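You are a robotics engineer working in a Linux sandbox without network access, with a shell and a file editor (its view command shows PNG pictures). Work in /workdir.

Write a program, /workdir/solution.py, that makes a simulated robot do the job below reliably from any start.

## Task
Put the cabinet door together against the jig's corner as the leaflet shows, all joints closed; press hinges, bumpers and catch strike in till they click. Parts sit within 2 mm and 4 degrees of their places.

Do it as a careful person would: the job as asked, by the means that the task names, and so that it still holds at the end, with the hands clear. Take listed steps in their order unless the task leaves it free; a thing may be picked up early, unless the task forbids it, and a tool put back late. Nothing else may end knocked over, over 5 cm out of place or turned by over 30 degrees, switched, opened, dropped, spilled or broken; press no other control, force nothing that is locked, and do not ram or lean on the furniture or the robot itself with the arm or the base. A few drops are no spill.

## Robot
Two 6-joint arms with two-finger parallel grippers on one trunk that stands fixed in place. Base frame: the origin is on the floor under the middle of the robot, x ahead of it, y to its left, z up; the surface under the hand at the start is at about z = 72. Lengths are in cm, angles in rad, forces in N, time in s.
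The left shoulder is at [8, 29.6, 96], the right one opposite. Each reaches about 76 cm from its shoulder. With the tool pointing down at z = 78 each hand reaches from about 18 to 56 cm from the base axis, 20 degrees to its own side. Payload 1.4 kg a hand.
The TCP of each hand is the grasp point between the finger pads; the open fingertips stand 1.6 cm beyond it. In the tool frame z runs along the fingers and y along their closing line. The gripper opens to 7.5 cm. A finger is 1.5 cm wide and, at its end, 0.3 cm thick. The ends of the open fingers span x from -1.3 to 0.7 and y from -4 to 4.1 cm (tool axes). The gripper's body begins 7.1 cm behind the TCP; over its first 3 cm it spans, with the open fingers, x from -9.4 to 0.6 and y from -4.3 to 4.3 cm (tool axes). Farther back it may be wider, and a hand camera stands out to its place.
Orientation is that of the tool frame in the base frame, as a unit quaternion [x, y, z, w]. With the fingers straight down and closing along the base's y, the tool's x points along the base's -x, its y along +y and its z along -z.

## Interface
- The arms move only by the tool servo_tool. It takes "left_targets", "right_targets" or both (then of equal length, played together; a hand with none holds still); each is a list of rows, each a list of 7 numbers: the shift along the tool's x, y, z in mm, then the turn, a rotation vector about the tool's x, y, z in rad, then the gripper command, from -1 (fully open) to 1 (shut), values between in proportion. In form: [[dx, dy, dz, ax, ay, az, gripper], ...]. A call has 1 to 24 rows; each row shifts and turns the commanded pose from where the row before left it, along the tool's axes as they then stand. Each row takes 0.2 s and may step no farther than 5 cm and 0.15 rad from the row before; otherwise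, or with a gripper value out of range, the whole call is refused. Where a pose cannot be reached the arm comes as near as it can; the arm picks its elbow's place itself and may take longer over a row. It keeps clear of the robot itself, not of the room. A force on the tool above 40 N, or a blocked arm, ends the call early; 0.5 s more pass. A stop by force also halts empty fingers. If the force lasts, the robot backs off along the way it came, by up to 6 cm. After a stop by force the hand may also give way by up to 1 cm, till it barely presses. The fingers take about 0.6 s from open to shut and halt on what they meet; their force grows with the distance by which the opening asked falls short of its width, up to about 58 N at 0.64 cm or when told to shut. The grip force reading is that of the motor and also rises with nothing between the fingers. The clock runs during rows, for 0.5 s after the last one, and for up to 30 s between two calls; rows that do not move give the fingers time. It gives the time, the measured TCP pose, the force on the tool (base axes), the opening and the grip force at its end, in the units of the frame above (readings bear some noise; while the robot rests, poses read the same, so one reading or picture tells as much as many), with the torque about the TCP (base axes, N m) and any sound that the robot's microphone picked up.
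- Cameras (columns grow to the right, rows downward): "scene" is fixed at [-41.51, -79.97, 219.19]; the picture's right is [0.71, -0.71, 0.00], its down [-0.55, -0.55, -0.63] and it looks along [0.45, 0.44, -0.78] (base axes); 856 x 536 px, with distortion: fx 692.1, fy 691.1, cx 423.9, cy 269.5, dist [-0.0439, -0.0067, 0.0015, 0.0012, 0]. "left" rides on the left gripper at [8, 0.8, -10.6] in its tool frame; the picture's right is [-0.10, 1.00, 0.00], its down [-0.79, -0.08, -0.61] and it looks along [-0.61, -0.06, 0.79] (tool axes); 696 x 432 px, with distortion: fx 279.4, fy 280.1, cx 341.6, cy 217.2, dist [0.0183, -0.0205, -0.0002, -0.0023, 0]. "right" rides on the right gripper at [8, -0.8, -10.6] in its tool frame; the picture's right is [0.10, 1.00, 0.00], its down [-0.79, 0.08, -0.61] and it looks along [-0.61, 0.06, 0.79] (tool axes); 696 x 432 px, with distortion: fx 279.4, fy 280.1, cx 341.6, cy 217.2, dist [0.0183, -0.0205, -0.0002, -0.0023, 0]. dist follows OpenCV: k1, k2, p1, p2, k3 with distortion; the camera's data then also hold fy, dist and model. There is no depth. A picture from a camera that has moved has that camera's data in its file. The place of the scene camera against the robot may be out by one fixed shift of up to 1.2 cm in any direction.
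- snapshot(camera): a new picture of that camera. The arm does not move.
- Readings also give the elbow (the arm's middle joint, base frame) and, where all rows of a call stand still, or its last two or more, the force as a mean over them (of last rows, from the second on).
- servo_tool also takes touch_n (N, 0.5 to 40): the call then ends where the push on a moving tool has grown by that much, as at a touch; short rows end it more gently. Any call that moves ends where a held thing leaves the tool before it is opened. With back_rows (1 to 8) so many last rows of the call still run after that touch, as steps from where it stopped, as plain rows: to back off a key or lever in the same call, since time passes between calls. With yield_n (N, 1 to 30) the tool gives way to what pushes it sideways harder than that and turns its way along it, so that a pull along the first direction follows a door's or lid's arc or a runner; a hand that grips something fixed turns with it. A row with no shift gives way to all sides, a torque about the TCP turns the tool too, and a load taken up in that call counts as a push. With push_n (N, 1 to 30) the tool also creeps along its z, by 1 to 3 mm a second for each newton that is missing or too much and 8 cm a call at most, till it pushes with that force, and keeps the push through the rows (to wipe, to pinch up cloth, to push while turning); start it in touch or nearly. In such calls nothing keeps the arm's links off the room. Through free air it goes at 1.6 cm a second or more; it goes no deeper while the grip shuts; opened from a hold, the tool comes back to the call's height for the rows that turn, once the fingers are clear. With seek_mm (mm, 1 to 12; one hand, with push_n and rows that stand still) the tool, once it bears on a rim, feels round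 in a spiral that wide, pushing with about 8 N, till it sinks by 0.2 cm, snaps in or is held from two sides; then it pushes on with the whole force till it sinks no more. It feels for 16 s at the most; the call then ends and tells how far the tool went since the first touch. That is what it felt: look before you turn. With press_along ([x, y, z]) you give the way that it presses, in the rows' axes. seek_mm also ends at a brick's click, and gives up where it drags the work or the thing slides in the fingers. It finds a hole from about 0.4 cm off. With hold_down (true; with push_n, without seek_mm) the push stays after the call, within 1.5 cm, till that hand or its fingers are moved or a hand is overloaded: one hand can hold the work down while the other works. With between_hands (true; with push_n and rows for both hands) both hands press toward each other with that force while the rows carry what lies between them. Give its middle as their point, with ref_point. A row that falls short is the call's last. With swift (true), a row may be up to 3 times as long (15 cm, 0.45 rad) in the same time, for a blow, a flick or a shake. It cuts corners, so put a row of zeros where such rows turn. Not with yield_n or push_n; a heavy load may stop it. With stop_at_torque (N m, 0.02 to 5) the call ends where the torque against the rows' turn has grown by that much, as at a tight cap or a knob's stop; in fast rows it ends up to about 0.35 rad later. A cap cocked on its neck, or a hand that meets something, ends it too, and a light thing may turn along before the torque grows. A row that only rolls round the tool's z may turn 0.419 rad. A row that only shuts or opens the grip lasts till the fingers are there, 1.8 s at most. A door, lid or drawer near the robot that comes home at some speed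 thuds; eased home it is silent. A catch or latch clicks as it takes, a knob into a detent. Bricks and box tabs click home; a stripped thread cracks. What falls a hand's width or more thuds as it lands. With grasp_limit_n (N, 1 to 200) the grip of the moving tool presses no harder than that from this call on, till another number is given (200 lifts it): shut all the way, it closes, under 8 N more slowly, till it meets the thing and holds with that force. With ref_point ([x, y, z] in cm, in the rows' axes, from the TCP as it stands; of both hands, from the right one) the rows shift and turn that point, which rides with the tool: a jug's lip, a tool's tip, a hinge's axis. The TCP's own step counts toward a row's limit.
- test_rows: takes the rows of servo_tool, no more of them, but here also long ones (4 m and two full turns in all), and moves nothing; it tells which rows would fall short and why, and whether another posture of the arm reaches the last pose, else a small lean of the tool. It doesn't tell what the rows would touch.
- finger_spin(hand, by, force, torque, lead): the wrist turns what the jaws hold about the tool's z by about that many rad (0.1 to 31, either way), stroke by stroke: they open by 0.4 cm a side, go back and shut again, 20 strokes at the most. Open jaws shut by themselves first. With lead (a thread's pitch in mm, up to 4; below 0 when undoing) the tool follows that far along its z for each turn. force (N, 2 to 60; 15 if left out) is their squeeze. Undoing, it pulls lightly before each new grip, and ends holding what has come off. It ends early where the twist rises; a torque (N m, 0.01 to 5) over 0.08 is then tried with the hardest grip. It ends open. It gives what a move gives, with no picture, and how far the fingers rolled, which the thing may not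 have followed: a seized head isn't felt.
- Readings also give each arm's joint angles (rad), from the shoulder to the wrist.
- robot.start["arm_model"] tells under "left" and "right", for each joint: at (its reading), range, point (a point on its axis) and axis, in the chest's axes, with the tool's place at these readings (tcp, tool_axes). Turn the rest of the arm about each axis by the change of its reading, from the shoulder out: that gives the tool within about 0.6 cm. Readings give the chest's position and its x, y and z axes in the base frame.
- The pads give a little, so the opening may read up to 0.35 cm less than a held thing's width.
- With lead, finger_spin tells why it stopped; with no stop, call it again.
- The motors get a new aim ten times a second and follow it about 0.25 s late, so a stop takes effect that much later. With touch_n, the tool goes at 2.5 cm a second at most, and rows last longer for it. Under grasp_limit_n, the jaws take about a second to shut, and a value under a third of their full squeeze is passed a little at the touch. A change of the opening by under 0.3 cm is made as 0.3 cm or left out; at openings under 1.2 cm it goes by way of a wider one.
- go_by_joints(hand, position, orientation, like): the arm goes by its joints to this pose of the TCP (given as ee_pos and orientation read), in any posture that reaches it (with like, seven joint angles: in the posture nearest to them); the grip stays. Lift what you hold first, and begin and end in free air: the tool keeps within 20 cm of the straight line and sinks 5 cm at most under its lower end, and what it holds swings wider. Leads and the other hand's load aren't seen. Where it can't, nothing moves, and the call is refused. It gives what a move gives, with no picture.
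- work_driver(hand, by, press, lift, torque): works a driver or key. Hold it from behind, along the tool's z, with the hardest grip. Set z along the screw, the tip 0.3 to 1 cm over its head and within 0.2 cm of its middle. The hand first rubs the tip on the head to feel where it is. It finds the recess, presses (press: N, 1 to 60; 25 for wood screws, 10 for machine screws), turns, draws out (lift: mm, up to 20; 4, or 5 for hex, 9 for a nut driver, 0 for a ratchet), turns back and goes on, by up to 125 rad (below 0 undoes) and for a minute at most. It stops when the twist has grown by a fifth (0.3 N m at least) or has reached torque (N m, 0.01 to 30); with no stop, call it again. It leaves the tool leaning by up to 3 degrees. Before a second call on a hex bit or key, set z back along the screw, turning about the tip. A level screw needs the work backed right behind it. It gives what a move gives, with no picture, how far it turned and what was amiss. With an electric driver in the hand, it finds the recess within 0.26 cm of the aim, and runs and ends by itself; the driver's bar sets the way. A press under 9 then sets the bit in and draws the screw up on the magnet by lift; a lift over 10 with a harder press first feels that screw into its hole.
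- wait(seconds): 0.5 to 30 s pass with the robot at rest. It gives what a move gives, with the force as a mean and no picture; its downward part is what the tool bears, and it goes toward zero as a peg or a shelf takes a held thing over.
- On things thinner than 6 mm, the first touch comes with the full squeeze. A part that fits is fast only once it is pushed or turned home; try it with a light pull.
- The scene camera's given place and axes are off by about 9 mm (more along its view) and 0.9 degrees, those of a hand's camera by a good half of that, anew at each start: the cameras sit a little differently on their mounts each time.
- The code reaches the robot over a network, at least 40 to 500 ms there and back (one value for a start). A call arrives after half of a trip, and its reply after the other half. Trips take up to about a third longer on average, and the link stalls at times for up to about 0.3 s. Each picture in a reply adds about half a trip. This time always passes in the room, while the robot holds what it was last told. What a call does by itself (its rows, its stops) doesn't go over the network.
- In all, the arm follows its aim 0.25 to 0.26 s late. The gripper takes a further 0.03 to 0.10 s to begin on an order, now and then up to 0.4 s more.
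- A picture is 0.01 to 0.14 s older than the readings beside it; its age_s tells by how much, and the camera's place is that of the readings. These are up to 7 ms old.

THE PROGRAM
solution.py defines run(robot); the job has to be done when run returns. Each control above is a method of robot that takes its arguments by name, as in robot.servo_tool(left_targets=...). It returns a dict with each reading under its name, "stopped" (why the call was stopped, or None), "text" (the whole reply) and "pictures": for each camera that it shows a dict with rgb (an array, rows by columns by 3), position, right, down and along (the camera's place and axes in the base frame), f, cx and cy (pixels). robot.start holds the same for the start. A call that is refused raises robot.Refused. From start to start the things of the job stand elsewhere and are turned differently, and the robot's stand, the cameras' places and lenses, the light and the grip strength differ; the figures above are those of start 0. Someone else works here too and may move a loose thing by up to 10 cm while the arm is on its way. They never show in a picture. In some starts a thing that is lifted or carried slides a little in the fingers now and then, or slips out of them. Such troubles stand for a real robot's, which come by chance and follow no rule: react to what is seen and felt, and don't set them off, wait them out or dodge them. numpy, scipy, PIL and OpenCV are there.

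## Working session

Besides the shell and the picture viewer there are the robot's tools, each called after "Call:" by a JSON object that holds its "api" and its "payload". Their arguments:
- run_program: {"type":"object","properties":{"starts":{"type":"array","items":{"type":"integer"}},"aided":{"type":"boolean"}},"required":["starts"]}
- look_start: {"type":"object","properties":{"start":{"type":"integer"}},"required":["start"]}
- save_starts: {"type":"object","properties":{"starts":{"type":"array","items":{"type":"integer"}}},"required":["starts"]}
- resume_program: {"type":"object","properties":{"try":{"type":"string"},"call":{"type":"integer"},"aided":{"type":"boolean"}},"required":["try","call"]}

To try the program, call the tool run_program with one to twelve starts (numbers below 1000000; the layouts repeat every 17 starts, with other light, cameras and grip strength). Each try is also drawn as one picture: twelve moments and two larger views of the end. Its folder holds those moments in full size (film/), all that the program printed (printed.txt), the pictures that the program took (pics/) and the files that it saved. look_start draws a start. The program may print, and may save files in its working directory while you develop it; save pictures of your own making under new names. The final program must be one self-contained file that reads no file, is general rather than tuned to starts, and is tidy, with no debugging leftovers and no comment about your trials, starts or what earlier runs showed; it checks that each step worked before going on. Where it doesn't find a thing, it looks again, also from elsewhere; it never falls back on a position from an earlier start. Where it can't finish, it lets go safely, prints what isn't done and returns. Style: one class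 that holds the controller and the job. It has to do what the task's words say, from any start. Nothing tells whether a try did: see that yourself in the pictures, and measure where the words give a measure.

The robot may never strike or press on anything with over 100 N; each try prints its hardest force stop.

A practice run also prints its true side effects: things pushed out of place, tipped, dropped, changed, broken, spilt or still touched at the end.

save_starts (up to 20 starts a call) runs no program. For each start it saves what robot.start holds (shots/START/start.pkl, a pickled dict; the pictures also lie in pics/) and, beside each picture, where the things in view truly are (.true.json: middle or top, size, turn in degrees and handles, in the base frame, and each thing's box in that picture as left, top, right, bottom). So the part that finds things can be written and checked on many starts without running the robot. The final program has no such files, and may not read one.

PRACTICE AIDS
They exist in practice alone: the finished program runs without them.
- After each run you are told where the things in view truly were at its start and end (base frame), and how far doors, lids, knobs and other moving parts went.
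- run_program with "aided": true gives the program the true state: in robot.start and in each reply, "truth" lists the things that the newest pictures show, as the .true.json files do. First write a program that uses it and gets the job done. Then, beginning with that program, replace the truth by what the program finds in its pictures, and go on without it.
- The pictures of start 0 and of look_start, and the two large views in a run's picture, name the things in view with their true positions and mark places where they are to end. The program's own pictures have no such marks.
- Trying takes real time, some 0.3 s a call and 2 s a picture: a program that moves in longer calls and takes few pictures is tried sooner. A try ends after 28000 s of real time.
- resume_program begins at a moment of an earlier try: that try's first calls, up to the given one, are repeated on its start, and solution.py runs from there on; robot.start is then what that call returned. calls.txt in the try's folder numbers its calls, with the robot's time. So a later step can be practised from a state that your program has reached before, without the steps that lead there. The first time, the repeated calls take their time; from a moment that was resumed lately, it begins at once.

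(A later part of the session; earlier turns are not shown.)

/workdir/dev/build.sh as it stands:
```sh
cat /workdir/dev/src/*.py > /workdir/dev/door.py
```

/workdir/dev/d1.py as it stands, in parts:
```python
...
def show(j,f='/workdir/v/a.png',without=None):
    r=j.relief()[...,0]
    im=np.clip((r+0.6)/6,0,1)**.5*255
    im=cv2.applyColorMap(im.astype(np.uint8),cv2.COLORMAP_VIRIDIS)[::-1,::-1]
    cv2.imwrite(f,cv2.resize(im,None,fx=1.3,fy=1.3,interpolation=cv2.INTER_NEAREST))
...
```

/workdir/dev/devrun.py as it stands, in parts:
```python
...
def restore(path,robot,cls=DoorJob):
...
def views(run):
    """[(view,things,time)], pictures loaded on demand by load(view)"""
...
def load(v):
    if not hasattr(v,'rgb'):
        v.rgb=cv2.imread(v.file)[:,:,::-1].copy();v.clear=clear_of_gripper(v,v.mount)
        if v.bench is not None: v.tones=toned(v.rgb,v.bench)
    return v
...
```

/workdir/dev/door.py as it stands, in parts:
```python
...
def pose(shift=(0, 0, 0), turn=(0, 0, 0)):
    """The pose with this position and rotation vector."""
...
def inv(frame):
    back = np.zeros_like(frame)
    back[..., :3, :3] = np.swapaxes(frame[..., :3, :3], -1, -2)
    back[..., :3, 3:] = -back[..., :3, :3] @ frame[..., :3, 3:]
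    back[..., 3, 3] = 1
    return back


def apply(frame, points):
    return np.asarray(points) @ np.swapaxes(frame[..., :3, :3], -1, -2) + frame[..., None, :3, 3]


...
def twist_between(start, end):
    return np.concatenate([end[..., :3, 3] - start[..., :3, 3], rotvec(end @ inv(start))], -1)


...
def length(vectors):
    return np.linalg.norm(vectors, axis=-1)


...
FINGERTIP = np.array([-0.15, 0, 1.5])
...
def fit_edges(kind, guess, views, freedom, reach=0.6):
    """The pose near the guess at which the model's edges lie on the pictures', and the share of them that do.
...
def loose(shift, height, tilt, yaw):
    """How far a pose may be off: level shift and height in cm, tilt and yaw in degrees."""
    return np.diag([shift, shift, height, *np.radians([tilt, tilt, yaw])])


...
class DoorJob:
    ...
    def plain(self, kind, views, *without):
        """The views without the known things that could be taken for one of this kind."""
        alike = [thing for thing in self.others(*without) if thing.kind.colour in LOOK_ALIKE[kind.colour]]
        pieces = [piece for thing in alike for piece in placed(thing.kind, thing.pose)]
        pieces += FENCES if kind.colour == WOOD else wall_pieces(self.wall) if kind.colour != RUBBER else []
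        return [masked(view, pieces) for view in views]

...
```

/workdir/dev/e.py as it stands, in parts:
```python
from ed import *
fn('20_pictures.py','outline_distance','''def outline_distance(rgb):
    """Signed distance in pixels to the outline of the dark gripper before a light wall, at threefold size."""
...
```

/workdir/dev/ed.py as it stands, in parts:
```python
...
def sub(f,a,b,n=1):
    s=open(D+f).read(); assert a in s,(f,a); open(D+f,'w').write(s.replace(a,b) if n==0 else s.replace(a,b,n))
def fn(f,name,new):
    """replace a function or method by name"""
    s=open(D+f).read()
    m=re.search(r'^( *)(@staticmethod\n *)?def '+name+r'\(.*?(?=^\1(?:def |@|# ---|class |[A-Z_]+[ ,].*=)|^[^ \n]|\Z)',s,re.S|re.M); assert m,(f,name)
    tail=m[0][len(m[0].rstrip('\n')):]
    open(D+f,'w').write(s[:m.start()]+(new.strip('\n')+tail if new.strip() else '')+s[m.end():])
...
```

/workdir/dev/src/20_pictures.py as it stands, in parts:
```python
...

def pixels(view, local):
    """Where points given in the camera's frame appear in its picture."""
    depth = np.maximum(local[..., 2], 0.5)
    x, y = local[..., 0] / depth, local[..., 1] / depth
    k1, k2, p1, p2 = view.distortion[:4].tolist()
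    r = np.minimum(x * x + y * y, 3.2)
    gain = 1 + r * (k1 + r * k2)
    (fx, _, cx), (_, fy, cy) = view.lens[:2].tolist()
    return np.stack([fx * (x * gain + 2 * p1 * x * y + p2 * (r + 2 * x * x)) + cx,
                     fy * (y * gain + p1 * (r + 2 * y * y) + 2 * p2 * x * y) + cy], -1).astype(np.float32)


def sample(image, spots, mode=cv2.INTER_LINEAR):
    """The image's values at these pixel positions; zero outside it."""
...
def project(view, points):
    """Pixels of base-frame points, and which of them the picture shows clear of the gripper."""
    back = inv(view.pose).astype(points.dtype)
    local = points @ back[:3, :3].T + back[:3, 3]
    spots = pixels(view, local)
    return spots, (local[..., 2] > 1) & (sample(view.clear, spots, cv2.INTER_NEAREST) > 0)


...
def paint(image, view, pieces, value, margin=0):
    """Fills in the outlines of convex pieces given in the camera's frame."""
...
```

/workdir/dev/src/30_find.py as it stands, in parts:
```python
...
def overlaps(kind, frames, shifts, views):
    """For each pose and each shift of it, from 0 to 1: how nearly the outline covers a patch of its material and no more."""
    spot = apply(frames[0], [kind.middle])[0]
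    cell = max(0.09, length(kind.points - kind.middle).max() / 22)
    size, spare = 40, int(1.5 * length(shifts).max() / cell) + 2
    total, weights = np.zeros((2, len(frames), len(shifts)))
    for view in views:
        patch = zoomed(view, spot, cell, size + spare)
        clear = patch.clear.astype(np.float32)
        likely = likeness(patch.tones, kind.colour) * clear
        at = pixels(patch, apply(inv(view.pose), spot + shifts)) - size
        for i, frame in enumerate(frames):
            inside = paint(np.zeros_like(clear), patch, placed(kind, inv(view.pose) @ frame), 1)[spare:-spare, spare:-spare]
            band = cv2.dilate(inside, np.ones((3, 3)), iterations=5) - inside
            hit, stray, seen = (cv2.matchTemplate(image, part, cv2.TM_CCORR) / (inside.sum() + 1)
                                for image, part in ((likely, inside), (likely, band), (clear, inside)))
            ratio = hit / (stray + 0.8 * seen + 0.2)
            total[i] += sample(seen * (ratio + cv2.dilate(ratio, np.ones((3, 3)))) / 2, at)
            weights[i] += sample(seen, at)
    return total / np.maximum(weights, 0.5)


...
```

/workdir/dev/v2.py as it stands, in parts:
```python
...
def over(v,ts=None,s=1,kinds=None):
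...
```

```bash
cd /workdir/dev; sed -n 260,680p src/60_handle*; cat src/99*
```

```text
        self.move((arm, pose(height * Z) @ goal), pace=1)
        self.settle(arm, pose(height * Z) @ goal)
        self.move((arm, goal), pace=0.4)
        return length(arm.tool[:3, 3] - goal[:3, 3])

    def hover(self, arm, tool, height):
        """The pose this high over another, or as high as the arm gets."""
        poses = pose(np.linspace(height, 2, 8)[:, None] * Z) @ tool
        return poses[np.argmax(slack(joints_for(arm, poses)) > 0.04)]

    def touch(self, arm, tool):
        """Lowers the tool till it bears lightly on what it should meet at this pose; returns how much higher that is."""
        self.descend(arm, pose(-0.6 * Z) @ tool, 1.3)
        if arm.tool[2, 3] < tool[2, 3] - 0.35:
            self.move((arm, pose(-1.1 * Z) @ tool), pace=0.4)
        return arm.tool[2, 3] - tool[2, 3]

    def relax(self, arm):
        """Takes the force off the tool where it is."""
        arm.lead = np.zeros(6)
        self.move((arm, arm.tool))

    def lift(self, arm, height):
        self.move((arm, self.hover(arm, arm.tool, height)), pace=1)

    def pick(self, thing, step):
        """Takes a thing as planned; false if it lies too far from where the plan had it."""
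        arm, before, kind = step.arm, thing.pose, thing.kind
        self.set_fingers(step.opening, arm)
        self.travel(arm, self.hover(arm, thing.pose @ step.take, 5))
        if not self.confirm(thing, [self.snapshot(arm)], loose(0.6, 0.3, 2, 10) if kind is HINGE else None):
            self.find_again(thing)
            return False
        if length(twist_between(before, thing.pose) * [1, 1, 0, 2.5, 2.5, 2.5]) > 0.7:
            return False
        tool, heights = thing.pose @ step.take, apply(thing.pose, kind.points)[:, 2]
        tips = tool[2, 3] + lowest(tool)
        height = min(heights.max() - tips, 1.5) + 0.4
        if kind is BUMPER and tips < heights.min() + 0.6:
            self.descend(arm, tool, height)
            thing.pose = pose(self.touch(arm, pose((heights.min() - tips) * Z) @ tool) * Z) @ thing.pose
            self.note(" ground", thing.pose[2, 3] - before[2, 3])
            self.confirm(thing, [self.snapshot(arm)])
            tool, height = thing.pose @ step.take, 0.6
        self.descend(arm, tool, height)
        if self.settle(arm, tool, 0.15) > 0.5:
            raise RuntimeError(f"the fingers don't get round the {kind.name}")
        off = inv(tool) @ arm.tool
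        self.set_fingers(0, arm)
        self.note(" closed", arm.opening, twist_between(tool, arm.tool))
        if abs(arm.opening + 0.1 - step.width) > (1 if step.askew else 0.35):
            self.set_fingers(step.opening, arm)
            raise RuntimeError(f"the fingers missed the {kind.name}")
        arm.held, arm.grasp, arm.origin = thing, step.grasp @ pose(off[:3, 3] * (X + Z), rotvec(off) * Y), thing.pose
        self.lift(arm, 4)
        self.check_grasp(arm)
        return True

    def check_grasp(self, arm):
        """Measures how the thing lies in the fingers. How far a small one is from the camera cannot be seen."""
        thing, zero = arm.held, np.zeros(3)
        size = length(thing.kind.points).max()
        pivot = 0.08 if size > 2 else 0.05 * (1 - (arm.grasp[2, :3] @ RAY) ** 2)
        freedom = np.array([[*0.3 * np.cross(Y, RAY), *zero], [*min(0.3, size / 50) * RAY, *zero], [*0.03 * Y, *zero],
                            [*zero, *0.005 * X], [*zero, *pivot * Y], [*zero, *0.005 * Z]]) @ np.kron(np.eye(2), arm.tool[:3, :3].T)
        found = self.confirm(thing, [self.snapshot(arm)], freedom @ carried(apply(arm.tool, [Z])[0], thing.pose[:3, 3]).T)
        arm.grasp = inv(thing.pose) @ arm.tool
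        self.note(" in hand", found, arm.opening, arm.grasp[:3, 3])
        if arm.opening < 0.5:
            raise RuntimeError(f"the {thing.kind.name} has slipped out")

    def release(self, arm):
        """Lets go of the held thing where it is, and lifts the hand clear."""
        self.relax(arm)
        thing, arm.held = arm.held, None
        self.set_fingers(arm.opening + 0.7, arm)
        self.lift(arm, np.clip(top_of(thing) - arm.tool[2, 3] + 3, 4, 6))

    def put(self, arm, place):
        thing = arm.held
        self.travel(arm, self.hover(arm, place @ arm.grasp, 3))
        self.check_grasp(arm)
        higher = self.touch(arm, place @ arm.grasp)
        self.note(" put", round(higher, 2), twist_between(place, thing.pose))
        self.release(arm)
        thing.pose = nudged(place, twist_between(place, thing.pose) * [1, 1, 0, 0, 0, 1])

    def fetch(self, thing, goals, penalties, aside=False):
        """Takes a thing in a grasp that gets it to one of the goals, putting it down on the way as needed."""
        for _ in range(8):
            step = self.plan(thing, goals, penalties, aside)
            if step is None and thing.kind.rims is not None:
                self.loosen(thing)
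                continue
            step = step or self.plan(thing, goals, penalties, aside, np.arange(-60, 61, 10), 3)
            if step is None:
                break
            if self.pick(thing, step):
                if step.last or aside:
                    return step
                self.put(step.arm, step.release)
                if step.askew:
                    self.find_again(thing)
        raise RuntimeError(f"no hand gets the {thing.kind.name} to its place")

    def loosen(self, thing):
        """Draws a board that no hand can take to the nearest place where one can."""
        kind, relief = thing.kind, self.relief(thing)
        grasps, costs, widths = grasps_of(kind, 7.5)
        shifts = np.multiply.outer([1.5, 3, 5, 7.5, 10], apply(turned(Z, np.arange(0, 360, 22.5)), [X])).reshape(-1, 3)
        edge = apply(thing.pose, outline(kind))
        swept = edge + np.multiply.outer(np.linspace(0.4, 1, 6), shifts)[:, :, None]
        ground = under(relief, edge)[:, 0].max()
        shifts = shifts[(under(relief, swept)[..., 1].max((0, 2)) < ground + 0.05) & (swept[-1, :, :, 0].min(1) > -30)]
        tools = (pose(shifts)[:, None] @ thing.pose @ kind.turns)[:, :, None] @ grasps
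        efforts = np.min([awkwardness(arm, relief, tools, widths[0] + 1.1) + costs for arm in self.arms], (0, 2, 3), initial=np.inf)
        if np.isinf(efforts).all():
            raise RuntimeError(f"no hand gets at the {kind.name}")
        self.drag(thing, shifts[(efforts + 0.6 * length(shifts)).argmin()])
        self.find_again(thing)

    # ------------------------------------------------------------ hardware

    def insert(self, step, stile, seat):
        """Feels the held part into its hole, a point in the stile's frame, by drawing it across toward the jig's corner."""
        arm, thing = step.arm, step.arm.held
        self.travel(arm, self.hover(arm, step.release @ arm.grasp, 3))
        self.check_grasp(arm)
        tip, upright = thing.kind.points[:, 2].min() * Z, pose(turn=rotvec(inv(stile.pose) @ step.release))
        closing = unit((step.release @ arm.grasp)[:3, 1] * (X + Y))
        way, side, _ = turned(Z, np.clip((np.degrees(np.arctan2(closing[0], -closing[1])) + 45) % 180 - 45, 15, 75))[:3, :3].T
        frame, aim = stile.pose, np.zeros(3)

        def tool_at(shift, turn=(0, 0, 0)):
            return pose(shift + aim) @ frame @ pose(seat, turn) @ upright @ pose(-tip) @ arm.grasp

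        def offset():
            return apply(thing.pose, [tip])[0] - apply(frame, [seat])[0]

        self.touch(arm, tool_at(-0.9 * way))
        for attempt, aside in enumerate((0, 0, 0.12, -0.12, 0, 0.22, -0.22, 0.06, -0.06, 0.33, -0.33)):
            view = self.snapshot(arm)
            seen = self.refit(stile, [view], loose(0.4, 0.4, 0.5, 1))
            frame = frame if seen is None else seen
            if attempt == 0:
                thing.pose = pose(-offset()[2] * Z) @ thing.pose
                self.confirm(thing, [view], np.array([[*0.3 * np.cross(closing, Z), 0, 0, 0]]), 0.4)
                arm.grasp = inv(thing.pose) @ arm.tool
            level, start = offset()[2], aside * side - 0.35 * way
            self.note(" at", offset() @ np.array([way, side, Z]).T, "way", way, "turn", np.degrees(rotvec(thing.pose @ inv(frame @ upright))))
            self.relax(arm)
            self.move((arm, pose(0.6 * Z) @ arm.tool, tool_at(start + 0.5 * (side + way) + 1.2 * Z), tool_at(start + 0.5 * Z),
                       tool_at(start - 0.15 * Z)), pace=0.4)
            self.note(" touched", aside, offset() @ np.array([way, side, Z]).T)
            self.move((arm, tool_at(start - 0.3 * Z)), force=0.7 * way - 2 * Z)
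            for drag in (1.3, 2, 3):
                self.move((arm, tool_at(start + drag * 0.45 * way - 0.45 * Z)), pace=0.1, force=drag * way - 2 * Z)
                self.note(" swept", offset() @ np.array([way, side, Z]).T)
                if offset()[2] < level - 0.12 or offset() @ way > 0.25:
                    break
            for wiggle in np.radians([0 * Z, 5 * Z, -5 * Z, 3 * side, -3 * side, 3 * way, -3 * way]):
                if level + 0.42 * tip[2] < offset()[2] < level - 0.12:
                    self.move((arm, tool_at(offset() - aim - 0.5 * Z, wiggle)), pace=0.4, force=0.7 * way - 2.5 * Z)
                    self.note(" wiggled", offset() @ np.array([way, side, Z]).T)
            if offset()[2] < level + 0.42 * tip[2]:
                shift_to(stile, pose(np.minimum(offset(), 0) * (X + Y)) @ stile.pose)
                return
            aim -= 0.5 * (offset() @ side - aside) * side
        raise RuntimeError(f"the {thing.kind.name} doesn't go into its hole")

    def bear_down(self, arm, tool):
        """Presses straight down at a pose, harder and harder till there is a click; true if there was one."""
        before = self.clicks
        for force in (6, 12, 17, 22, 26, 30, 34):
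            free = self.move((arm, tool), force=-force * Z)
            self.note(" press", force, twist_between(tool, arm.tool)[:3], self.reply[f"{arm.hand}_ft_force"])
            if self.clicks > before or not free:
                break
        return self.clicks > before

    def fingertips_on(self, thing, *spots):
        """The hand that can best bear down on each of these spots of a thing, and its pose with the fingertips at the origin."""
        tips = apply(ATTITUDES, finger_points(0, FINGER[:1], np.linspace(0, 1, 5)).reshape(-1, 3))
        weights = np.exp(-4 * (tips[..., 2:] - tips[..., 2:].min(1, keepdims=True)))
        pads = (tips * weights).sum(1) / weights.sum(1) * (X + Y) + np.outer(lowest(ATTITUDES), Z)
        bases, relief = pose(-pads) @ ATTITUDES, self.relief(thing)
        tools = pose(spots)[:, None] @ bases
        levers = length(apply(bases, [WRIST + LINKS[4]])[:, 0, :2])
        costs = [(awkwardness(arm, relief, tools, 0) + 9 * (room(arm, relief - 9, pose([-1, 0, -5]) @ tools, 0) < 0.3)).max(0)
                 + levers + 10 * ATTITUDES[:, 2, 1] ** 2 + 3 * arm.parked + np.abs(joints_for(arm, tools[0]) - arm.joints).max(1)
                 for arm in self.arms]
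        side, best = np.unravel_index(np.argmin(costs), np.shape(costs))
        self.note(" fingertips", side, ATTITUDES[best][:3, 2], np.min(costs))
        if np.isinf(np.min(costs)):
            raise RuntimeError(f"no hand can bear down on the {thing.kind.name}")
        return self.arms[side], bases[best]

    def press(self, thing, stile):
        """Presses a piece of hardware home with the shut fingertips; true if it clicked."""
        top = [[0.6 * (thing.kind is HINGE), 0, thing.kind.points[:, 2].max() - 0.2]]
        arm, base = self.fingertips_on(thing, *apply(thing.pose, top))
        self.travel(arm, self.hover(arm, pose(apply(thing.pose, top)[0]) @ base, 3))
        self.set_fingers(3, arm)
        views = [self.snapshot(arm)]
        self.confirm(stile, views, loose(0.6, 0.4, 0, 2), 0.8)
        if not self.confirm(thing, views, loose(0.1, 0, 0, 0)):
            raise RuntimeError(f"the {thing.kind.name} isn't in its hole")
        self.set_fingers(0, arm)
        tool = pose(apply(thing.pose, top)[0]) @ base
        self.descend(arm, tool, 1)
        clicked = self.bear_down(arm, tool)
        self.relax(arm)
        self.lift(arm, 4)
        return clicked

    def drag(self, thing, shift):
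        """Draws a board over the bench with the fingertips pressed on its middle."""
        top = apply(thing.pose, [thing.kind.half[2] * Z + 0.8 * X * (thing.kind is CATCH_STILE)])[0]
        arm, base = self.fingertips_on(thing, top, top + shift)
        self.set_fingers(0, arm)
        self.travel(arm, self.hover(arm, pose(top) @ base, 3))
        self.touch(arm, pose(top) @ base)
        start, way = arm.tool, unit(shift)
        self.move((arm, pose(-0.4 * Z) @ start), force=-6 * Z)
        for pull in (2, 3.5, 5):
            self.move((arm, pose(shift - 0.4 * Z) @ start), pace=0.5, force=pull * way - 6 * Z)
            self.note(" dragged", shift, twist_between(start, arm.tool))
            if (arm.tool - start)[:3, 3] @ way > length(shift) - 0.3:
                break
        self.move((arm, pose(-0.2 * Z) @ arm.tool), force=-4 * Z)
        self.relax(arm)
        shift_to(thing, pose((arm.tool - start)[:3, 3] * (X + Y)) @ thing.pose)
        self.lift(arm, 4)

    # ------------------------------------------------------------ pushing

    def behind(self, thing, way, travel):
        """Brings the shut fingertips down behind a board; returns the hand and the pose at which they would meet it."""
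        kind, relief, around = thing.kind, self.relief(thing), self.relief()
        along, side = np.round(way @ thing.pose[:3, :3]), np.cross(Z, way)
        piece = min(kind.pieces, key=lambda piece: (piece @ along).min())
        face = apply(thing.pose, [along * (piece @ along).min()])[0]
        floor = max(under(around, face - 0.7 * way)[0], 0) + 0.3
        tips = apply(ATTITUDES, gripper_points(0)[0][:176]) + np.outer(floor - lowest(ATTITUDES), Z)[:, None]
        ahead = np.where(tips[..., 2] < apply(thing.pose, piece)[:, 2].max() + 0.1, tips @ way, -9)
        lead, touching = ahead.max(1), ahead > ahead.max(1, keepdims=True) - 0.05
        middle = (tips @ side * touching).sum(1) / touching.sum(1)
        width = np.where(touching, tips @ side - middle[:, None], 0).max(1)
        overhang = lead - ahead.max(1, where=tips[..., 2] < floor + 0.4, initial=-9)
        asides = np.array([[0.3], [0.8]])
        tools = pose(face * (X + Y) - np.outer(lead, way) - np.outer(middle, side) + np.outer(floor - lowest(ATTITUDES), Z)
                     - asides[..., None] * (X + Y - np.abs(way))) @ ATTITUDES
        starts, ends = pose(-0.7 * way) @ tools, pose((travel - 0.8) * way) @ tools
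        costs = np.array([awkwardness(arm, around, starts, 0) + awkwardness(arm, relief, ends, 0, 1) + 2 * arm.parked
                          + np.abs(joints_for(arm, starts) - arm.joints).max(-1) / 2 for arm in self.arms])
        costs += 4 * (1 + ATTITUDES[:, 2, 2]) + 20 * overhang - width + asides
        hand, *best = np.unravel_index(costs.argmin(), costs.shape)
        if np.isinf(costs.min()):
            raise RuntimeError(f"no hand can push the {kind.name}")
        arm, tool = self.arms[hand], tools[tuple(best)]
        self.note(" push", kind.name, way, arm.hand, "cost", costs.min().round(1), "tool", tool[:3, 2], tool[:3, 0], "aside", best[0], "travel %.2f" % travel)
        self.set_fingers(0, arm)
        self.travel(arm, self.hover(arm, pose(-0.7 * way) @ tool, 3))
        self.descend(arm, pose(-0.7 * way) @ tool, 0.6)
        return arm, tool

    def push(self, thing, goal, way, force):
        """Pushes a board along x or y to its goal: till it stands against this force, or with no force by sight."""
        start, travel = thing.pose, (goal - thing.pose)[:3, 3] @ way
        if not force and travel < -0.2:
            return
        arm, tool = self.behind(thing, way, travel)
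        end = pose(travel * way) @ tool

        def short():
            return (end - arm.tool)[:3] @ np.r_[FINGERTIP, 1] @ way

        if force:
            self.move((arm, end), pace=0.5, force=way)
            self.move((arm, end), force=force * way)
            self.note(" pushed", twist_between(end, arm.tool))
        else:
            aim = pose(-0.45 * way) @ end
            self.move((arm, aim), pace=0.4)
            thing.pose = pose(max(travel - short(), 0) * way) @ start
            view, tip = self.snapshot(arm), apply(arm.tool, [FINGERTIP])[0]
            end = pose((0.05 + (tip - apply(self.correction(view, tip), [tip])[0]) @ way) * way) @ end
            while 0.04 < short() and (aim - end)[:3, 3] @ way < 1.5:
                aim = pose(np.clip(0.7 * short(), 0.06, 0.4) * way) @ aim
                self.move((arm, aim), pace=0.4)
                self.note("  short %.2f" % short(), twist_between(aim, arm.tool)[:3])
        shift_to(thing, pose(max(travel - max(short(), 0), 0) * way + way[0] * (goal - start)[2, 3] * Z) @ start)
        self.move((arm, pose(-0.5 * way) @ arm.tool), pace=1)
        self.lift(arm, 4)
        self.gauge(thing, arm)

    # ------------------------------------------------------------ the steps of the job

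    def let_go(self):
        """Frees the hands and lifts them; a held thing is laid down where it was taken from."""
        for arm in self.arms:
            if arm.held and arm.opening > 0.5:
                self.relax(arm)
                self.lift(arm, 4)
                self.put(arm, arm.origin)
            elif arm.tool[2, 3] < 8:
                arm.held = None
                self.relax(arm)
                self.lift(arm, 4)
            arm.held = None

    def attempt(self, step, thing, *details):
        """Does a step with a thing. If it fails, the hands let go, the thing is looked for, and the step begins anew."""
        for left in (3, 2, 1, 0):
            try:
                return step(thing, *details)
            except RuntimeError as error:
                self.note("FAILED", error)
                if not left:
                    raise
                self.let_go()
                self.find_again(thing)

    def choose(self, kind, goals):
        """Of the loose things of a kind, the one that lies on top and is the easiest to take to a goal."""
        def effort(thing):
            step = self.plan(thing, goals, np.zeros(len(goals)))
            return (step.cost if step else 99) - 30 * top_of(thing) * (kind is PLANK)

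        things = [thing for thing in self.all(kind) if not thing.home]
        return min(things, key=effort) if len(things) > 1 else things[0]

    def put_aside(self, thing):
        """Takes a piece of hardware off the jig."""
        _, stile, seat = next(row for row in SEATS if row[0] is thing.kind)
        goal = next(row[1] for row in DOOR if row[0] is stile) @ pose([seat])
        step = self.fetch(thing, goal, np.zeros(1), aside=True)
        self.put(step.arm, step.release)

    def fit_board(self, thing, goal, offsets, pushes):
        """Lays a board into the jig and pushes it home."""
        off = min(length(twist_between(goal, frame) * np.repeat([1, 15], 3)) for frame in thing.pose @ thing.kind.turns)
        if off > length(offsets[0]) + 0.5:
            step = self.fetch(thing, pose(offsets) @ goal, np.arange(len(offsets)))
            self.put(step.arm, step.release)
            self.gauge(thing, step.arm)
        thing.pose = min(thing.pose @ thing.kind.turns, key=lambda frame: length(rotvec(frame @ inv(goal))))
        for _ in range(2):
            for way, force in pushes:
                self.push(thing, goal, way, force)
            self.note("SEATED", thing.kind.name, twist_between(goal, thing.pose) * np.repeat([1, 57], 3))
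            if (np.abs(twist_between(goal, thing.pose)) < [0.33, 0.33, 0.3, 0.1, 0.1, 0.04]).all():
                thing.pose, thing.home = goal, True
                return
        raise RuntimeError(f"the {thing.kind.name} doesn't go home")

    def mount(self, thing, stile, seat):
        """Puts a piece of hardware into its hole and presses it home."""
        before = self.clicks
        step = self.fetch(thing, pose([[0, 0, 0 if thing.kind is HINGE else 0.4]]) @ stile.pose @ pose(seat), np.zeros(1))
        self.insert(step, stile, seat)
        if thing.kind is HINGE and self.clicks == before:
            self.bear_down(step.arm, pose(-0.2 * Z) @ step.arm.tool)
        self.release(step.arm)
        thing.pose = stile.pose @ pose(seat)
        stile.riders.append(thing)
        if self.clicks == before:
            self.press(thing, stile)
        thing.home = self.clicks > before

    def clear_jig(self):
        for thing in self.things[2:]:
            if thing.kind in HARDWARE and near_jig(apply(thing.pose, thing.kind.points), 0):
                self.attempt(self.put_aside, thing)

    def build(self):
        for kind, goal, offsets, pushes in DOOR[sum(thing.home for thing in self.things):]:
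            thing = self.choose(kind, pose(offsets) @ goal)
            self.attempt(self.fit_board, thing, goal, offsets, pushes)
            if len(self.anchors) < 3:
                self.anchors.append(thing)
            self.checkpoint(f"b{sum(thing.home for thing in self.things)}")

    def fit_hardware(self):
        for kind, stile, seat in SEATS[sum(len(thing.riders) for thing in self.things):]:
            stile = self.all(stile)[0]
            self.attempt(self.mount, self.choose(kind, stile.pose @ pose([seat])), stile, np.array(seat))
            self.checkpoint(f"h{sum(len(thing.riders) for thing in self.things)}")

    def checkpoint(self, name):
        pass

    def close_up(self):
        """Pushes the stiles home again, as the hardware may have drawn them out."""
        for (kind, goal, _, _), way in ((DOOR[0], Y), (DOOR[-1], Y), (DOOR[-1], X)):
            self.push(self.all(kind)[0], goal, way, 5)

    def park(self, arm):
        side = HANDS[arm.hand]
        self.go(arm, base_of(arm) @ aimed(26, 50 * side, 92, 35 * side))
        arm.parked = True

    def run(self):
        try:
            self.calibrate()
            self.survey()
            self.checkpoint("cal")
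            self.clear_jig()
            self.checkpoint("clear")
            self.build()
            self.fit_hardware()
            self.close_up()
        except RuntimeError as error:
            print(f"Not done: {error}.")
            self.checkpoint("x")
            self.let_go()
        for arm in self.arms:
            self.park(arm)


def run(robot):
    DoorJob(robot).run()
```

```bash
cd /workdir/dev; cat devrun.py; cat ed.py lg.sh v2.py d1.py d2.py p5.py
```

```text
import os; os.environ['OPENBLAS_NUM_THREADS']='1'
import pickle,time,sys,io,json,zlib
import numpy as np,cv2
cv2.setNumThreads(1)
import door
from door import *
np.set_printoptions(precision=2,suppress=True,linewidth=220)
KINDS={v.name:v for v in vars(door).values() if isinstance(v,SimpleNamespace) and hasattr(v,'pieces')}
T0=time.time();LIMIT=[6000]
class Rec:
    def __init__(s,robot,n=0):
        s._r=robot; s.start=robot.start; s.Refused=robot.Refused; s.n=n; s.log=[]
    def __getattr__(s,name):
        f=getattr(s._r,name)
        def g(**kw):
            if time.time()-T0>LIMIT[0]: LIMIT[0]=1e9; raise TimeoutError
            r=f(**kw); s.n+=1; return r
        return g
class P(pickle.Pickler):
    def persistent_id(s,o):
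        if isinstance(o,SimpleNamespace) and hasattr(o,'pieces') and KINDS.get(getattr(o,'name',0)) is o: return o.name
        if isinstance(o,Rec): return 'robot'
class U(pickle.Unpickler):
    def persistent_load(s,i): return None if i=='robot' else KINDS[i]
def dump(o,f):
    with open(f,'wb') as h: P(h).dump(o)
def undump(f): return U(open(f,'rb')).load()
def save(job,name):
    d=dict(job.__dict__); d['reply']={k:v for k,v in d['reply'].items() if k!='pictures'}
    if name!='cal':
        for a in job.arms: a.views=[]
    dump((job.robot.n,d),f'ck_{name}.pkl'); print('CHECKPOINT',name,'call',job.robot.n,'t',job.reply.get('time'))
def restore(path,robot,cls=DoorJob):
    n,d=undump(path); job=cls.__new__(cls); job.__dict__.update(d); job.robot=Rec(robot,n) if robot is not None else None
    for a in job.arms:
        for k,v in dict(force=np.zeros(3),point=FINGERTIP,origin=None).items(): a.__dict__.setdefault(k,v)
    job.__dict__.setdefault('clicks',0)
    job.__dict__.setdefault('anchors',job.things[:1])
    for t in job.things: t.__dict__.setdefault('riders',[]); t.__dict__.setdefault('home',False)
    if robot is not None: job.read(robot.start)
    return job
def layout(robot):
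    """which of the 17 layouts, by the folder's name"""
    i=int(os.getcwd().split('start')[-1])%17
    return i,pickle.load(open('/workdir/dev/lay.pkl','rb'))[i]
def things(j):
    for t in j.things[2:]: print('  ',t.kind.name,apply(t.pose,[t.kind.middle])[0],'z',t.pose[:3,2],'yaw %.0f'%np.degrees(np.arctan2(t.pose[1,1],t.pose[0,1])))
def door7(robot):
    j=restore('/workdir/runs/022_start7/ck_d.pkl',robot);k=restore('/workdir/runs/025_start7/ck_cal.pkl',None)
    j.wall=k.wall;j.clutter=k.clutter;j.things+=[t for t in k.things if t.kind.rims is None]
    j.all(CATCH_STILE)[0].pose=pose([-20.25,-14,.95]);j.all(HINGE_STILE)[0].pose=pose([-2.75,-14,.95])
    return j
def ck(j,name): j.read(j.robot.wait(seconds=.5)); save(j,name)
def keep(j):
    """keeps the data of all views; the pictures are in pics/"""
    snap=DoorJob.snapshot
    def s(self,arm):
        v=snap(self,arm)
        with open('views.pkl','ab') as h: P(h).dump(({k:x for k,x in vars(v).items() if k not in('rgb','tones','clear')},arm.bench,arm.mount,[(t.kind,t.pose.copy(),t.home) for t in self.things],self.reply['time']))
        return v
    DoorJob.snapshot=s
    DoorJob.checkpoint=lambda self,name:(ck(self,name),print('  cpu %.0f rss %d'%(time.process_time(),resource.getrusage(0).ru_maxrss//1024)),things(self) if name in('cal','x') else 0)
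import resource,glob,traceback
def views(run):
    """[(view,things,time)], pictures loaded on demand by load(view)"""
    out=[];h=open(f'/workdir/runs/{run}/views.pkl','rb')
    pics=sorted(glob.glob(f'/workdir/runs/{run}/pics/*.png'),key=lambda f:int(f.split('/')[-1].split('_')[0]))
    while True:
        try: d,bench,mount,ts,t=U(h).load()
        except EOFError: break
        v=SimpleNamespace(**d,bench=bench,mount=mount,time=t,things=[SimpleNamespace(kind=k,pose=f,home=o,riders=[]) for k,f,o in ts]);out.append(v)
    for v,f in zip(out[::-1],pics[::-1]): v.file=f
    return out
def load(v):
    if not hasattr(v,'rgb'):
        v.rgb=cv2.imread(v.file)[:,:,::-1].copy();v.clear=clear_of_gripper(v,v.mount)
        if v.bench is not None: v.tones=toned(v.rgb,v.bench)
    return v
def whole(robot):
    j=DoorJob(Rec(robot)); keep(j)
    try: j.run()
    except Exception:
        traceback.print_exc(file=sys.stdout); ck(j,'crash')
    print('\n'*40+'END cpu %.0f wall %.0f'%(time.process_time(),time.time()-T0),'home',''.join(t.kind.name[0] for t in j.things if t.home))
import re
D='/workdir/dev/src/'
def sub(f,a,b,n=1):
    s=open(D+f).read(); assert a in s,(f,a); open(D+f,'w').write(s.replace(a,b) if n==0 else s.replace(a,b,n))
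def fn(f,name,new):
    """replace a function or method by name"""
    s=open(D+f).read()
    m=re.search(r'^( *)(@staticmethod\n *)?def '+name+r'\(.*?(?=^\1(?:def |@|# ---|class |[A-Z_]+[ ,].*=)|^[^ \n]|\Z)',s,re.S|re.M); assert m,(f,name)
    tail=m[0][len(m[0].rstrip('\n')):]
    open(D+f,'w').write(s[:m.start()]+(new.strip('\n')+tail if new.strip() else '')+s[m.end():])
def add(f,new):
    s=open(D+f).read(); open(D+f,'w').write(s.rstrip('\n')+'\n'+new.rstrip('\n')+'\n')
#!/bin/sh
# lg.sh run t0 t1
awk -v a=$2 -v b=$3 '{ if (match($0,/^\[[0-9]+\]/)) t=substr($0,2,RLENGTH-2)+0; if (t>=a && t<=b && $0!="") print }' /workdir/runs/$1/printed.txt | sed 's/  */ /g; s/\[ /[/g; s/ \]/]/g; s/-0\. /0 /g; s/-0\.\]/0]/g; s/0\. /0 /g' | cut -c1-${4:-200}
from devrun import *
from view import grid as show
def bright(im): return np.clip(255*(im/255.*(90/max(np.median(im),20)))**.8,0,255).astype(np.uint8)
def over(v,ts=None,s=1,kinds=None):
    load(v);im=cv2.resize(bright(v.rgb),None,fx=s,fy=s,interpolation=cv2.INTER_CUBIC)
    for t in (v.things if ts is None else ts):
        k,f=t.kind,t.pose
        if kinds and k.name not in kinds: continue
        e=silhouette(v,k.pieces,inv(v.pose)@f) if k.rims is None else k.rims
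        sp,ok=project(v,apply(f,e[:,0]))
        for p in (sp[ok]+.5)*s-.5: cv2.circle(im,(int(round(p[0])),int(round(p[1]))),int(s>1.5),(255,0,0),-1)
    return im
if __name__=='__main__':
    V=views(sys.argv[1])
    if len(sys.argv)==2: print([(i,round(v.time),v.hand[0]) for i,v in enumerate(V)]);sys.exit()
    T=[float(a) for a in sys.argv[2:]]; W=[min(V,key=lambda v:abs(v.time-t)) for t in T]
    show([over(v) for v in W],min(2,len(W)) if len(W)<5 else 3,1 if len(W)<5 else .75,labels=['%.0f'%v.time for v in W])
from devrun import *
import sys
def show(j,f='/workdir/v/a.png',without=None):
    r=j.relief()[...,0]
    im=np.clip((r+0.6)/6,0,1)**.5*255
    im=cv2.applyColorMap(im.astype(np.uint8),cv2.COLORMAP_VIRIDIS)[::-1,::-1]
    cv2.imwrite(f,cv2.resize(im,None,fx=1.3,fy=1.3,interpolation=cv2.INTER_NEAREST))
if __name__=='__main__':
  for run,ck_ in (('037_start39','b4'),('037_start45','b4')):
    j=restore(f'/workdir/runs/{run}/ck_{ck_}.pkl',None)
    t=[t for t in j.all(PLANK) if not t.home][0]
    print(t.pose)
    kind=t.kind;grasps,costs,widths=grasps_of(kind,7.5)
    relief,around=j.relief(t),j.relief()
    tools=(t.pose@kind.turns)[:,None]@grasps
    print('level',np.abs(tools[...,2,1]).min())
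    for arm in j.arms:
        for rel,sp in ((relief,0),(around,.6),(around,1.1),(around,1.9)):
            r=room(arm,rel,tools,4.4+sp); print(arm.hand,sp,r.max(),(r>0.1).sum())
    show(j,f'/workdir/v/{run[-2:]}.png')
  cv2.imwrite('/workdir/v/a.png',np.vstack([cv2.imread(f'/workdir/v/{n}.png') for n in (39,45)]))
from devrun import *
def info(j,arm,path,load=None):
    relief=j.relief()
    q=joints_for(arm,path); r=room(arm,relief,path,arm.opening,load)
    for i,(p,a,b) in enumerate(zip(path,q,r)):
        fr=forward(arm.hand,a); J=jacobian(arm.hand,fr,fr[-1,:3,3]).T*np.repeat([.01,1],3)[:,None]
        F=np.linalg.inv(J.T)[:3]
        pts=apply(p,gripper_points(arm.opening)[0])
        fw=(base_of(arm)@fr)[:,:3,3]
        print(i,p[:3,3],p[:3,2],'q',a,'room %.2f'%b,'gain %.0f'%np.linalg.norm(F,2),'wall %.1f'%(j.wall-pts[:,0].max()),'wrist',fw[3],fw[4])
if __name__=='__main__':
    j=restore('/workdir/runs/037_start34/ck_b7.pkl',None)
    stile=j.all(HINGE_STILE)[0];goal=stile.pose@pose([[.5,8,.95]])
    t=j.all(HINGE)[1] if j.all(HINGE)[1].pose[0,3]>5 else j.all(HINGE)[0]
    st=j.plan(t,goal,np.zeros(1));arm=st.arm;arm.opening=st.opening
    g=j.hover(arm,t.pose@st.take,5)
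    way=route(arm,j.relief(),g,None);print(len(way),j.wall,j.things[1].pose[:3,3])
    info(j,arm,np.concatenate([between(arm,a,b,np.linspace(0,1,8)) for a,b in zip(way,way[1:])]))
    j=restore('/workdir/runs/037_start50/ck_x.pkl',None);print(j.wall);info(j,j.right,j.right.tool[None]);print(j.reply['text'])
# whole job, plans only
from p2 import *
DoorJob.note=lambda s,*w:print('  ',*w)
for n in ('travel','descend','set_fingers','move','touch','relax','lift','find_again'): setattr(DoorJob,n,lambda s,*a,**k:0)
DoorJob.drag=lambda s,t,sh:(print('   DRAG',sh),s.fingertips_on(t,t.pose[:3,3]+Z,t.pose[:3,3]+Z+sh),shift_to(t,pose(sh)@t.pose))
def pick(s,t,step): s.h=t; return True
DoorJob.pick=pick
DoorJob.put=lambda s,a,f:setattr(s.h,'pose',f)
DoorJob.gauge=lambda s,t,a:0
def push(s,t,goal,way,force):
    tr=(goal-t.pose)[:3,3]@way; s.behind(t,way,tr); shift_to(t,pose(tr*way)@t.pose)
    if way[0]: t.pose=pose((goal-t.pose)[2,3]*Z)@t.pose
DoorJob.push=push
DoorJob.insert=lambda s,*a:0
DoorJob.bear_down=lambda s,*a:0
DoorJob.release=lambda s,*a:0
DoorJob.press=lambda s,t,st:s.fingertips_on(t,*apply(t.pose,[[0.6*(t.kind is HINGE),0,t.kind.points[:,2].max()-.2]]))
DoorJob.attempt=lambda s,step,t,*d:step(t,*d)
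DoorJob.choose=(lambda f:lambda s,k,g:f(s,k,g) if s.all(k) else s.things.append(thing_at(k,pose([-15,15,.2]))) or f(s,k,g))(DoorJob.choose)
for i in map(int,sys.argv[1:]):
    j=synth(i,False);print('layout',i,CORN[i],flush=True); j.clutter[(j.clutter<4)]=BENCH; j.anchors=j.things[:1]; t0=time.time()
    for t in j.things: t.home=False
    try:
        j.clear_jig(); j.build(); j.fit_hardware(); j.close_up()
    except RuntimeError as e: print('FAIL',e)
    print('cpu %.0f'%(time.time()-t0),'rss',resource.getrusage(0).ru_maxrss//1024,flush=True)
```

```bash
cd /workdir/dev; for r in 34 35 36; do echo == $r; grep -E "plan |FAILED|STOPPED|CHECKPOINT|HEARD| put " ../runs/037_start$r/printed.txt | sed 's/  */ /g; s/\[ /[/g; s/ \]/]/g' | awk '/b7/{f=1} f' | cut -c1-170 | uniq | head -48; done
```

```text
== 34
CHECKPOINT b7 call 806 t 1490.4
[1490] plan hinge l inf = inf+2.2+inf+0.0 GOAL [-2.2 -6. 1.9] 1.0 z [-0.51 0.69 -0.51] [-0.26 0. 0.97] cam 0.9 0.3 w 1.7 0.6 
[1490] plan hinge r 54.2 = 7.0+4.2+4.5+38.6 stage [-16.5 7.5 1.3] -0.3 z [0.33 -0.55 -0.77] [0.21 0.61 -0.77] cam -0.6 -0.6 w 1.25 1.9 
[1510] STOPPED stopped in row 24 (right hand): the force on the tool passed its limit at 40 N (the readings are from after the stop); the commanded pose is now the measur
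[1510] FAILED the right hand was None
[1522] plan hinge r 58.0 = 10.6+4.1+4.8+38.6 stage [-16.5 7.5 1.3] -0.3 z [0.32 -0.59 -0.74] [0.21 0.61 -0.77] cam -0.6 -0.6 w 1.25 1.9 
[1584] put -0.02 [0.1 0.15 0.01 0.01 -0.01 0.]
[1589] plan hinge l 33.3 = 3.1+2.2+1.2+26.9 stage [-24. 22.5 1.3] -0.3 z [-0.13 -0. -0.99] [0.07 -0.11 -0.99] cam 0.1 0.1 w 1.7 1.9 
[1641] put 0.47 [0.04 -0. 0.44 -0.01 -0. -0.01]
[1646] plan hinge l 18.8 = 2.1+1.8+2.7+12.2 stage [-1.5 20. 0.6] 1.0 z [-0.35 0.62 -0.71] [0.43 -0.75 -0.5] cam 0.7 -0.9 w 1.7 1.9 
[1699] put -0.0 [0.13 -0.11 0.02 -0.01 -0.01 0.]
[1704] plan hinge l 4.4 = 1.6+1.5+1.3+0.0 GOAL [-2.2 -6. 1.9] 1.0 z [-0. 0. -1.] [0. 0. -1.] cam -0.0 -0.0 w 1.7 1.9 
[1764] HEARD heard: snap []
CHECKPOINT h1 call 943 t 1772.2
[1772] plan hinge l inf = inf+2.2+inf+0.0 GOAL [-2.2 -22. 1.9] 1.0 z [-0.51 0.69 -0.51] [-0.26 0. 0.97] cam 0.9 0.3 w 1.7 0.6 
[1772] FAILED no hand gets the hinge to its place
[1807] plan hinge l inf = inf+2.2+inf+0.0 GOAL [-2.2 -22. 1.9] 1.0 z [-0.54 0.66 -0.52] [-0.26 0. 0.97] cam 0.9 0.3 w 1.7 0.6 
[1807] FAILED no hand gets the hinge to its place
[1841] plan hinge l inf = inf+2.2+inf+0.0 GOAL [-2.2 -22. 1.9] 1.0 z [-0.54 0.66 -0.52] [-0.26 0. 0.97] cam 0.9 0.3 w 1.7 0.6 
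[1841] FAILED no hand gets the hinge to its place
[1874] plan hinge l inf = inf+2.2+inf+0.0 GOAL [-2.2 -22. 1.9] 1.0 z [-0.53 0.66 -0.53] [-0.26 0. 0.97] cam 0.8 0.3 w 1.7 0.6 
[1874] FAILED no hand gets the hinge to its place
CHECKPOINT x call 964 t 1895.5
== 35
CHECKPOINT b7 call 612 t 1167.3
[1167] plan hinge r 18.7 = 6.8+1.0+10.8+0.0 GOAL [-2.2 -6. 1.9] 1.0 z [0.79 0.01 -0.62] [0.79 0. -0.61] cam -0.8 -0.8 w 1.7 1.9 
[1167] plan hinge r 43.9 = 4.3+2.3+6.4+31.0 stage [-16.5 12.5 1.3] -0.3 z [0.3 -0.56 -0.77] [0.3 0.53 -0.79] cam -0.6 -0.6 w 1.7 1.9 
[1167] plan hinge r 18.7 = 6.8+1.0+10.8+0.0 GOAL [-2.2 -6. 1.9] 1.0 z [0.79 0.01 -0.62] [0.79 0. -0.61] cam -0.8 -0.8 w 1.7 1.9 
[1241] HEARD heard: snap []
[1241] STOPPED stopped in row 4 (right hand): the arm was blocked; the commanded pose is now the measured one []
CHECKPOINT h1 call 649 t 1248.6
[1249] plan hinge r 34.8 = 1.7+2.3+3.0+27.9 stage [-1.5 -52.5 0.6] 1.0 z [0.3 -0.56 -0.77] [0.8 0.46 -0.38] cam 0.6 -0.9 w 1.7 1.9 
[1299] put 0.14 [0.71 -0.07 0.19 -0.01 -0.03 0.01]
[1304] plan hinge r 20.5 = 2.2+1.0+1.7+15.5 stage [-1.5 -52.5 0.6] 1.0 z [0.11 0.07 -0.99] [-0.07 -0.11 -0.99] cam -0.1 -0.1 w 1.7 1.9 
[1343] put 0.56 [0.07 0.01 0.56 -0. 0. -0.]
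[1349] plan hinge r 7.3 = 3.4+1.0+2.9+0.0 GOAL [-2.3 -22.1 1.9] 1.0 z [0.19 0.33 -0.92] [0.38 0. -0.92] cam -0.4 -0.4 w 1.7 1.9 
[1405] HEARD heard: snap []
CHECKPOINT h2 call 731 t 1412.8
[1413] plan catch strike r 19.8 = 10.1+1.3+8.4+0.0 GOAL [-21.2 -14. 2.3] 1.0 z [0.61 0.02 -0.79] [0.16 0.59 -0.79] cam -0.6 -0.6 w 1.8 1.9 
[1515] HEARD heard: snap []
CHECKPOINT h3 call 787 t 1520.9
[1521] plan bumper l 20.4 = 2.9+2.3+1.8+13.4 stage [-16.5 7.5 0.3] 1.0 z [0.36 -0.61 -0.71] [0.35 -0.61 -0.71] cam 0.7 -0.7 w 1.4 0.6 
[1521] plan bumper r 35.0 = 2.2+0.8+1.6+30.4 stage [-16.5 -50. 0.1] 0.0 z [-0.1 -0.6 -0.79] [-0. -0.61 -0.79] cam 0.6 0.6 w 1.4 0.6 
[1521] plan bumper l 18.1 = 2.9+2.3+1.8+11.1 stage [-16.5 7.5 0.3] 1.0 z [0.36 -0.61 -0.71] [0.35 -0.61 -0.71] cam 0.7 -0.7 w 1.4 0.6 
[1586] FAILED the fingers missed the bumper
[1598] plan bumper l 19.6 = 4.4+2.3+1.8+11.1 stage [-16.5 7.5 0.3] 1.0 z [0.31 -0.64 -0.71] [0.35 -0.61 -0.71] cam 0.7 -0.7 w 1.4 0.6 
[1644] FAILED the fingers missed the bumper
[1656] plan bumper l 27.4 = 12.3+2.4+1.7+11.1 stage [-24. 12.5 0.3] 1.0 z [0.34 -0.62 -0.71] [0.35 -0.61 -0.71] cam -0.7 0.7 w 1.4 0.6 
[1722] put 0.65 [0.02 -0.08 0.67 -0.02 -0. 0.]
[1728] plan bumper l 3.1 = 1.3+0.4+1.4+0.0 GOAL [-21.3 -2.5 2.4] 1.0 z [-0.09 -0.09 -0.99] [-0.09 -0.09 -0.99] cam 0.1 0.1 w 1.4 1.9 
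CHECKPOINT crash call 900 t 1738.9
== 36
CHECKPOINT b7 call 1020 t 2105.6
[2106] plan hinge r 41.5 = 3.9+1.8+5.1+30.8 stage [-16.5 12.5 1.3] -0.3 z [0.58 0.09 -0.81] [0.3 0.53 -0.79] cam -0.6 -0.6 w 1.7 1.9 
[2106] plan hinge r 24.6 = 3.8+2.2+4.5+14.1 stage [-24. 7.5 0.6] 1.0 z [0.35 0.62 -0.7] [0.43 0.75 -0.5] cam 0.7 -0.9 w 1.7 1.9 
[2168] put -0.08 [0.14 0.37 -0.05 0.02 -0.01 -0.]
[2173] plan hinge l 7.0 = 3.4+1.5+2.1+0.0 GOAL [-2.2 -6. 1.9] 1.0 z [-0.13 -0.22 -0.97] [0.26 0. -0.97] cam -0.3 -0.3 w 1.7 1.9 
[2247] HEARD heard: snap []
CHECKPOINT h1 call 1096 t 2254.5
[2254] plan hinge r 23.3 = 5.3+1.0+2.2+14.8 stage [-4. -40. 0.6] 1.0 z [0.68 0.11 -0.72] [0. 0.87 -0.5] cam -0.7 0.9 w 1.7 1.9 
[2311] put 0.37 [0.48 0.02 0.38 0.01 -0.01 -0.]
[2316] plan hinge r 7.2 = 2.8+1.5+2.9+0.0 GOAL [-2.2 -22. 1.9] 1.0 z [-0. -0.38 -0.92] [0.38 0. -0.92] cam -0.4 -0.4 w 1.7 1.9 
[2373] HEARD heard: snap []
CHECKPOINT h2 call 1164 t 2379.6
[2380] plan catch strike l 3.3 = 1.3+0.5+1.4+0.0 GOAL [-21.2 -14. 2.3] 1.0 z [-0.03 0.13 -0.99] [-0.11 -0.07 -0.99] cam 0.1 0.1 w 1.8 1.1 
[2572] FAILED the catch strike doesn't go into its hole
[2590] put 0.13 [0.04 0.05 0.13 0. -0. -0.]
[2604] plan catch strike l 3.3 = 1.4+0.5+1.4+0.0 GOAL [-21.2 -14. 2.3] 1.0 z [-0.04 0.12 -0.99] [-0.11 -0.07 -0.99] cam 0.1 0.1 w 1.8 1.1 
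CHECKPOINT crash call 1329 t 2698.2
```

```bash
cd /workdir/dev; cp -r src src_bak6; cat > e1.py <<'EOF'
from ed import *
fn('20_pictures.py','pixels','''
def pixels(view, local):
    """Where points given in the camera's frame appear in its picture."""
    depth = np.maximum(local[..., 2], 0.5)
    x, y = local[..., 0] / depth, local[..., 1] / depth
    k1, k2, p1, p2 = view.distortion[:4].tolist()
    r = x * x + y * y
    fade = 3.2 / np.maximum(r, 3.2)
    gain = 1 + fade * r * (k1 + fade * r * k2)
    (fx, _, cx), (_, fy, cy) = view.lens[:2].tolist()
    return np.stack([fx * (x * gain + fade * (2 * p1 * x * y + p2 * (r + 2 * x * x))) + cx,
                     fy * (y * gain + fade * (p1 * (r + 2 * y * y) + 2 * p2 * x * y)) + cy], -1).astype(np.float32)
''')
fn('30_find.py','masked','''
def in_front(piece):
    """The part of a convex piece, given in a camera's frame, that lies before the camera."""
    near, far = piece[piece[:, 2] <= 2, None], piece[piece[:, 2] > 2]
    return np.concatenate([far, *near + (far - near) * (2 - near[..., 2:]) / (far - near)[..., 2:]])


def masked(view, pieces):
    """The view with these convex pieces left out of what it shows clearly."""
    back = inv(view.pose)
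    local = [in_front(piece) for piece in (apply(back, piece) for piece in pieces) if piece[:, 2].max() > 2]
    return SimpleNamespace(**{**vars(view), "clear": paint(view.clear.copy(), view, local, 0, margin=2)})
''')
sub('30_find.py','return total / np.maximum(weights, 0.5)','return np.maximum(total, 0) / np.maximum(weights, 0.5)')
EOF
python3 e1.py; sh build.sh
cat > t1.py <<'EOF'
from v2 import *
cases=[('36',276),('43',2210),('37',1383),('50',1284),('35',1207),('35',1449),('34',1557),('34',1689)]
ims=[];labs=[]
for r,t in cases:
    run='037_start'+r
    V=views(run);v=load(min(V,key=lambda v:abs(v.time-t)))
    j=restore(f'/workdir/runs/{run}/ck_clear.pkl',None) if os.path.exists(f'/workdir/runs/{run}/ck_clear.pkl') else restore(f'/workdir/runs/{run}/ck_cal.pkl',None)
    j.things=v.things
    tip=apply(v.pose@inv(v.mount),[FINGERTIP])[0]
    th=min([x for x in j.things if x.kind.rims is None],key=lambda x:length(x.pose[:3,3]-tip))
    pl=j.plain(th.kind,[v],th)
    fr,share=fit_edges(th.kind,th.pose,[v],loose(.6,.3,2,10),.6)
    ov=overlaps(th.kind,[fr],np.zeros((1,3)),pl).item()
    seen=project(pl[0],apply(fr,th.kind.points))[1].mean()
    print(r,t,v.time,th.kind.name,'share %.2f ov %.2f seen %.2f'%(share,ov,seen),twist_between(th.pose,fr),'dist',length(th.pose[:3,3]-tip).round(1))
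    th.pose=fr
    im=over(v,[th]);im[pl[0].clear==0,2]=255
    ims.append(im);labs.append(f'{r} {t}')
show(ims,3,.75,labels=labs)
EOF
python3 t1.py
```

```text
36 276 275.6 catch strike share 0.85 ov 0.93 seen 1.00 [-0.13  0.   -0.03  0.    0.   -0.01] dist 5.3
43 2210 2209.9 hinge share 0.42 ov 0.46 seen 0.79 [-0.71 -0.07  0.07 -0.04  0.05 -0.01] dist 6.5
37 1383 1382.8 hinge share 0.00 ov 0.00 seen 0.00 [0. 0. 0. 0. 0. 0.] dist 18.3
50 1284 1283.9 hinge share 0.56 ov 0.00 seen 0.00 [-0.11 -0.   -0.29  0.   -0.    0.01] dist 4.1
35 1207 1207.4 hinge share 0.58 ov 0.00 seen 0.00 [ 0.1   0.03 -0.06  0.01  0.02  0.04] dist 3.9
35 1449 1449.0 catch strike share 0.35 ov 0.00 seen 0.00 [-0.53  0.15 -0.03  0.   -0.   -0.  ] dist 0.4
34 1557 1557.2 hinge share 0.49 ov 0.01 seen 0.07 [-0.14  0.14  0.2   0.01 -0.02 -0.  ] dist 1.9
34 1689 1688.7 hinge share 0.58 ov 0.08 seen 0.36 [ 0.1  -0.25  0.01  0.04  0.02  0.01] dist 4.1
```

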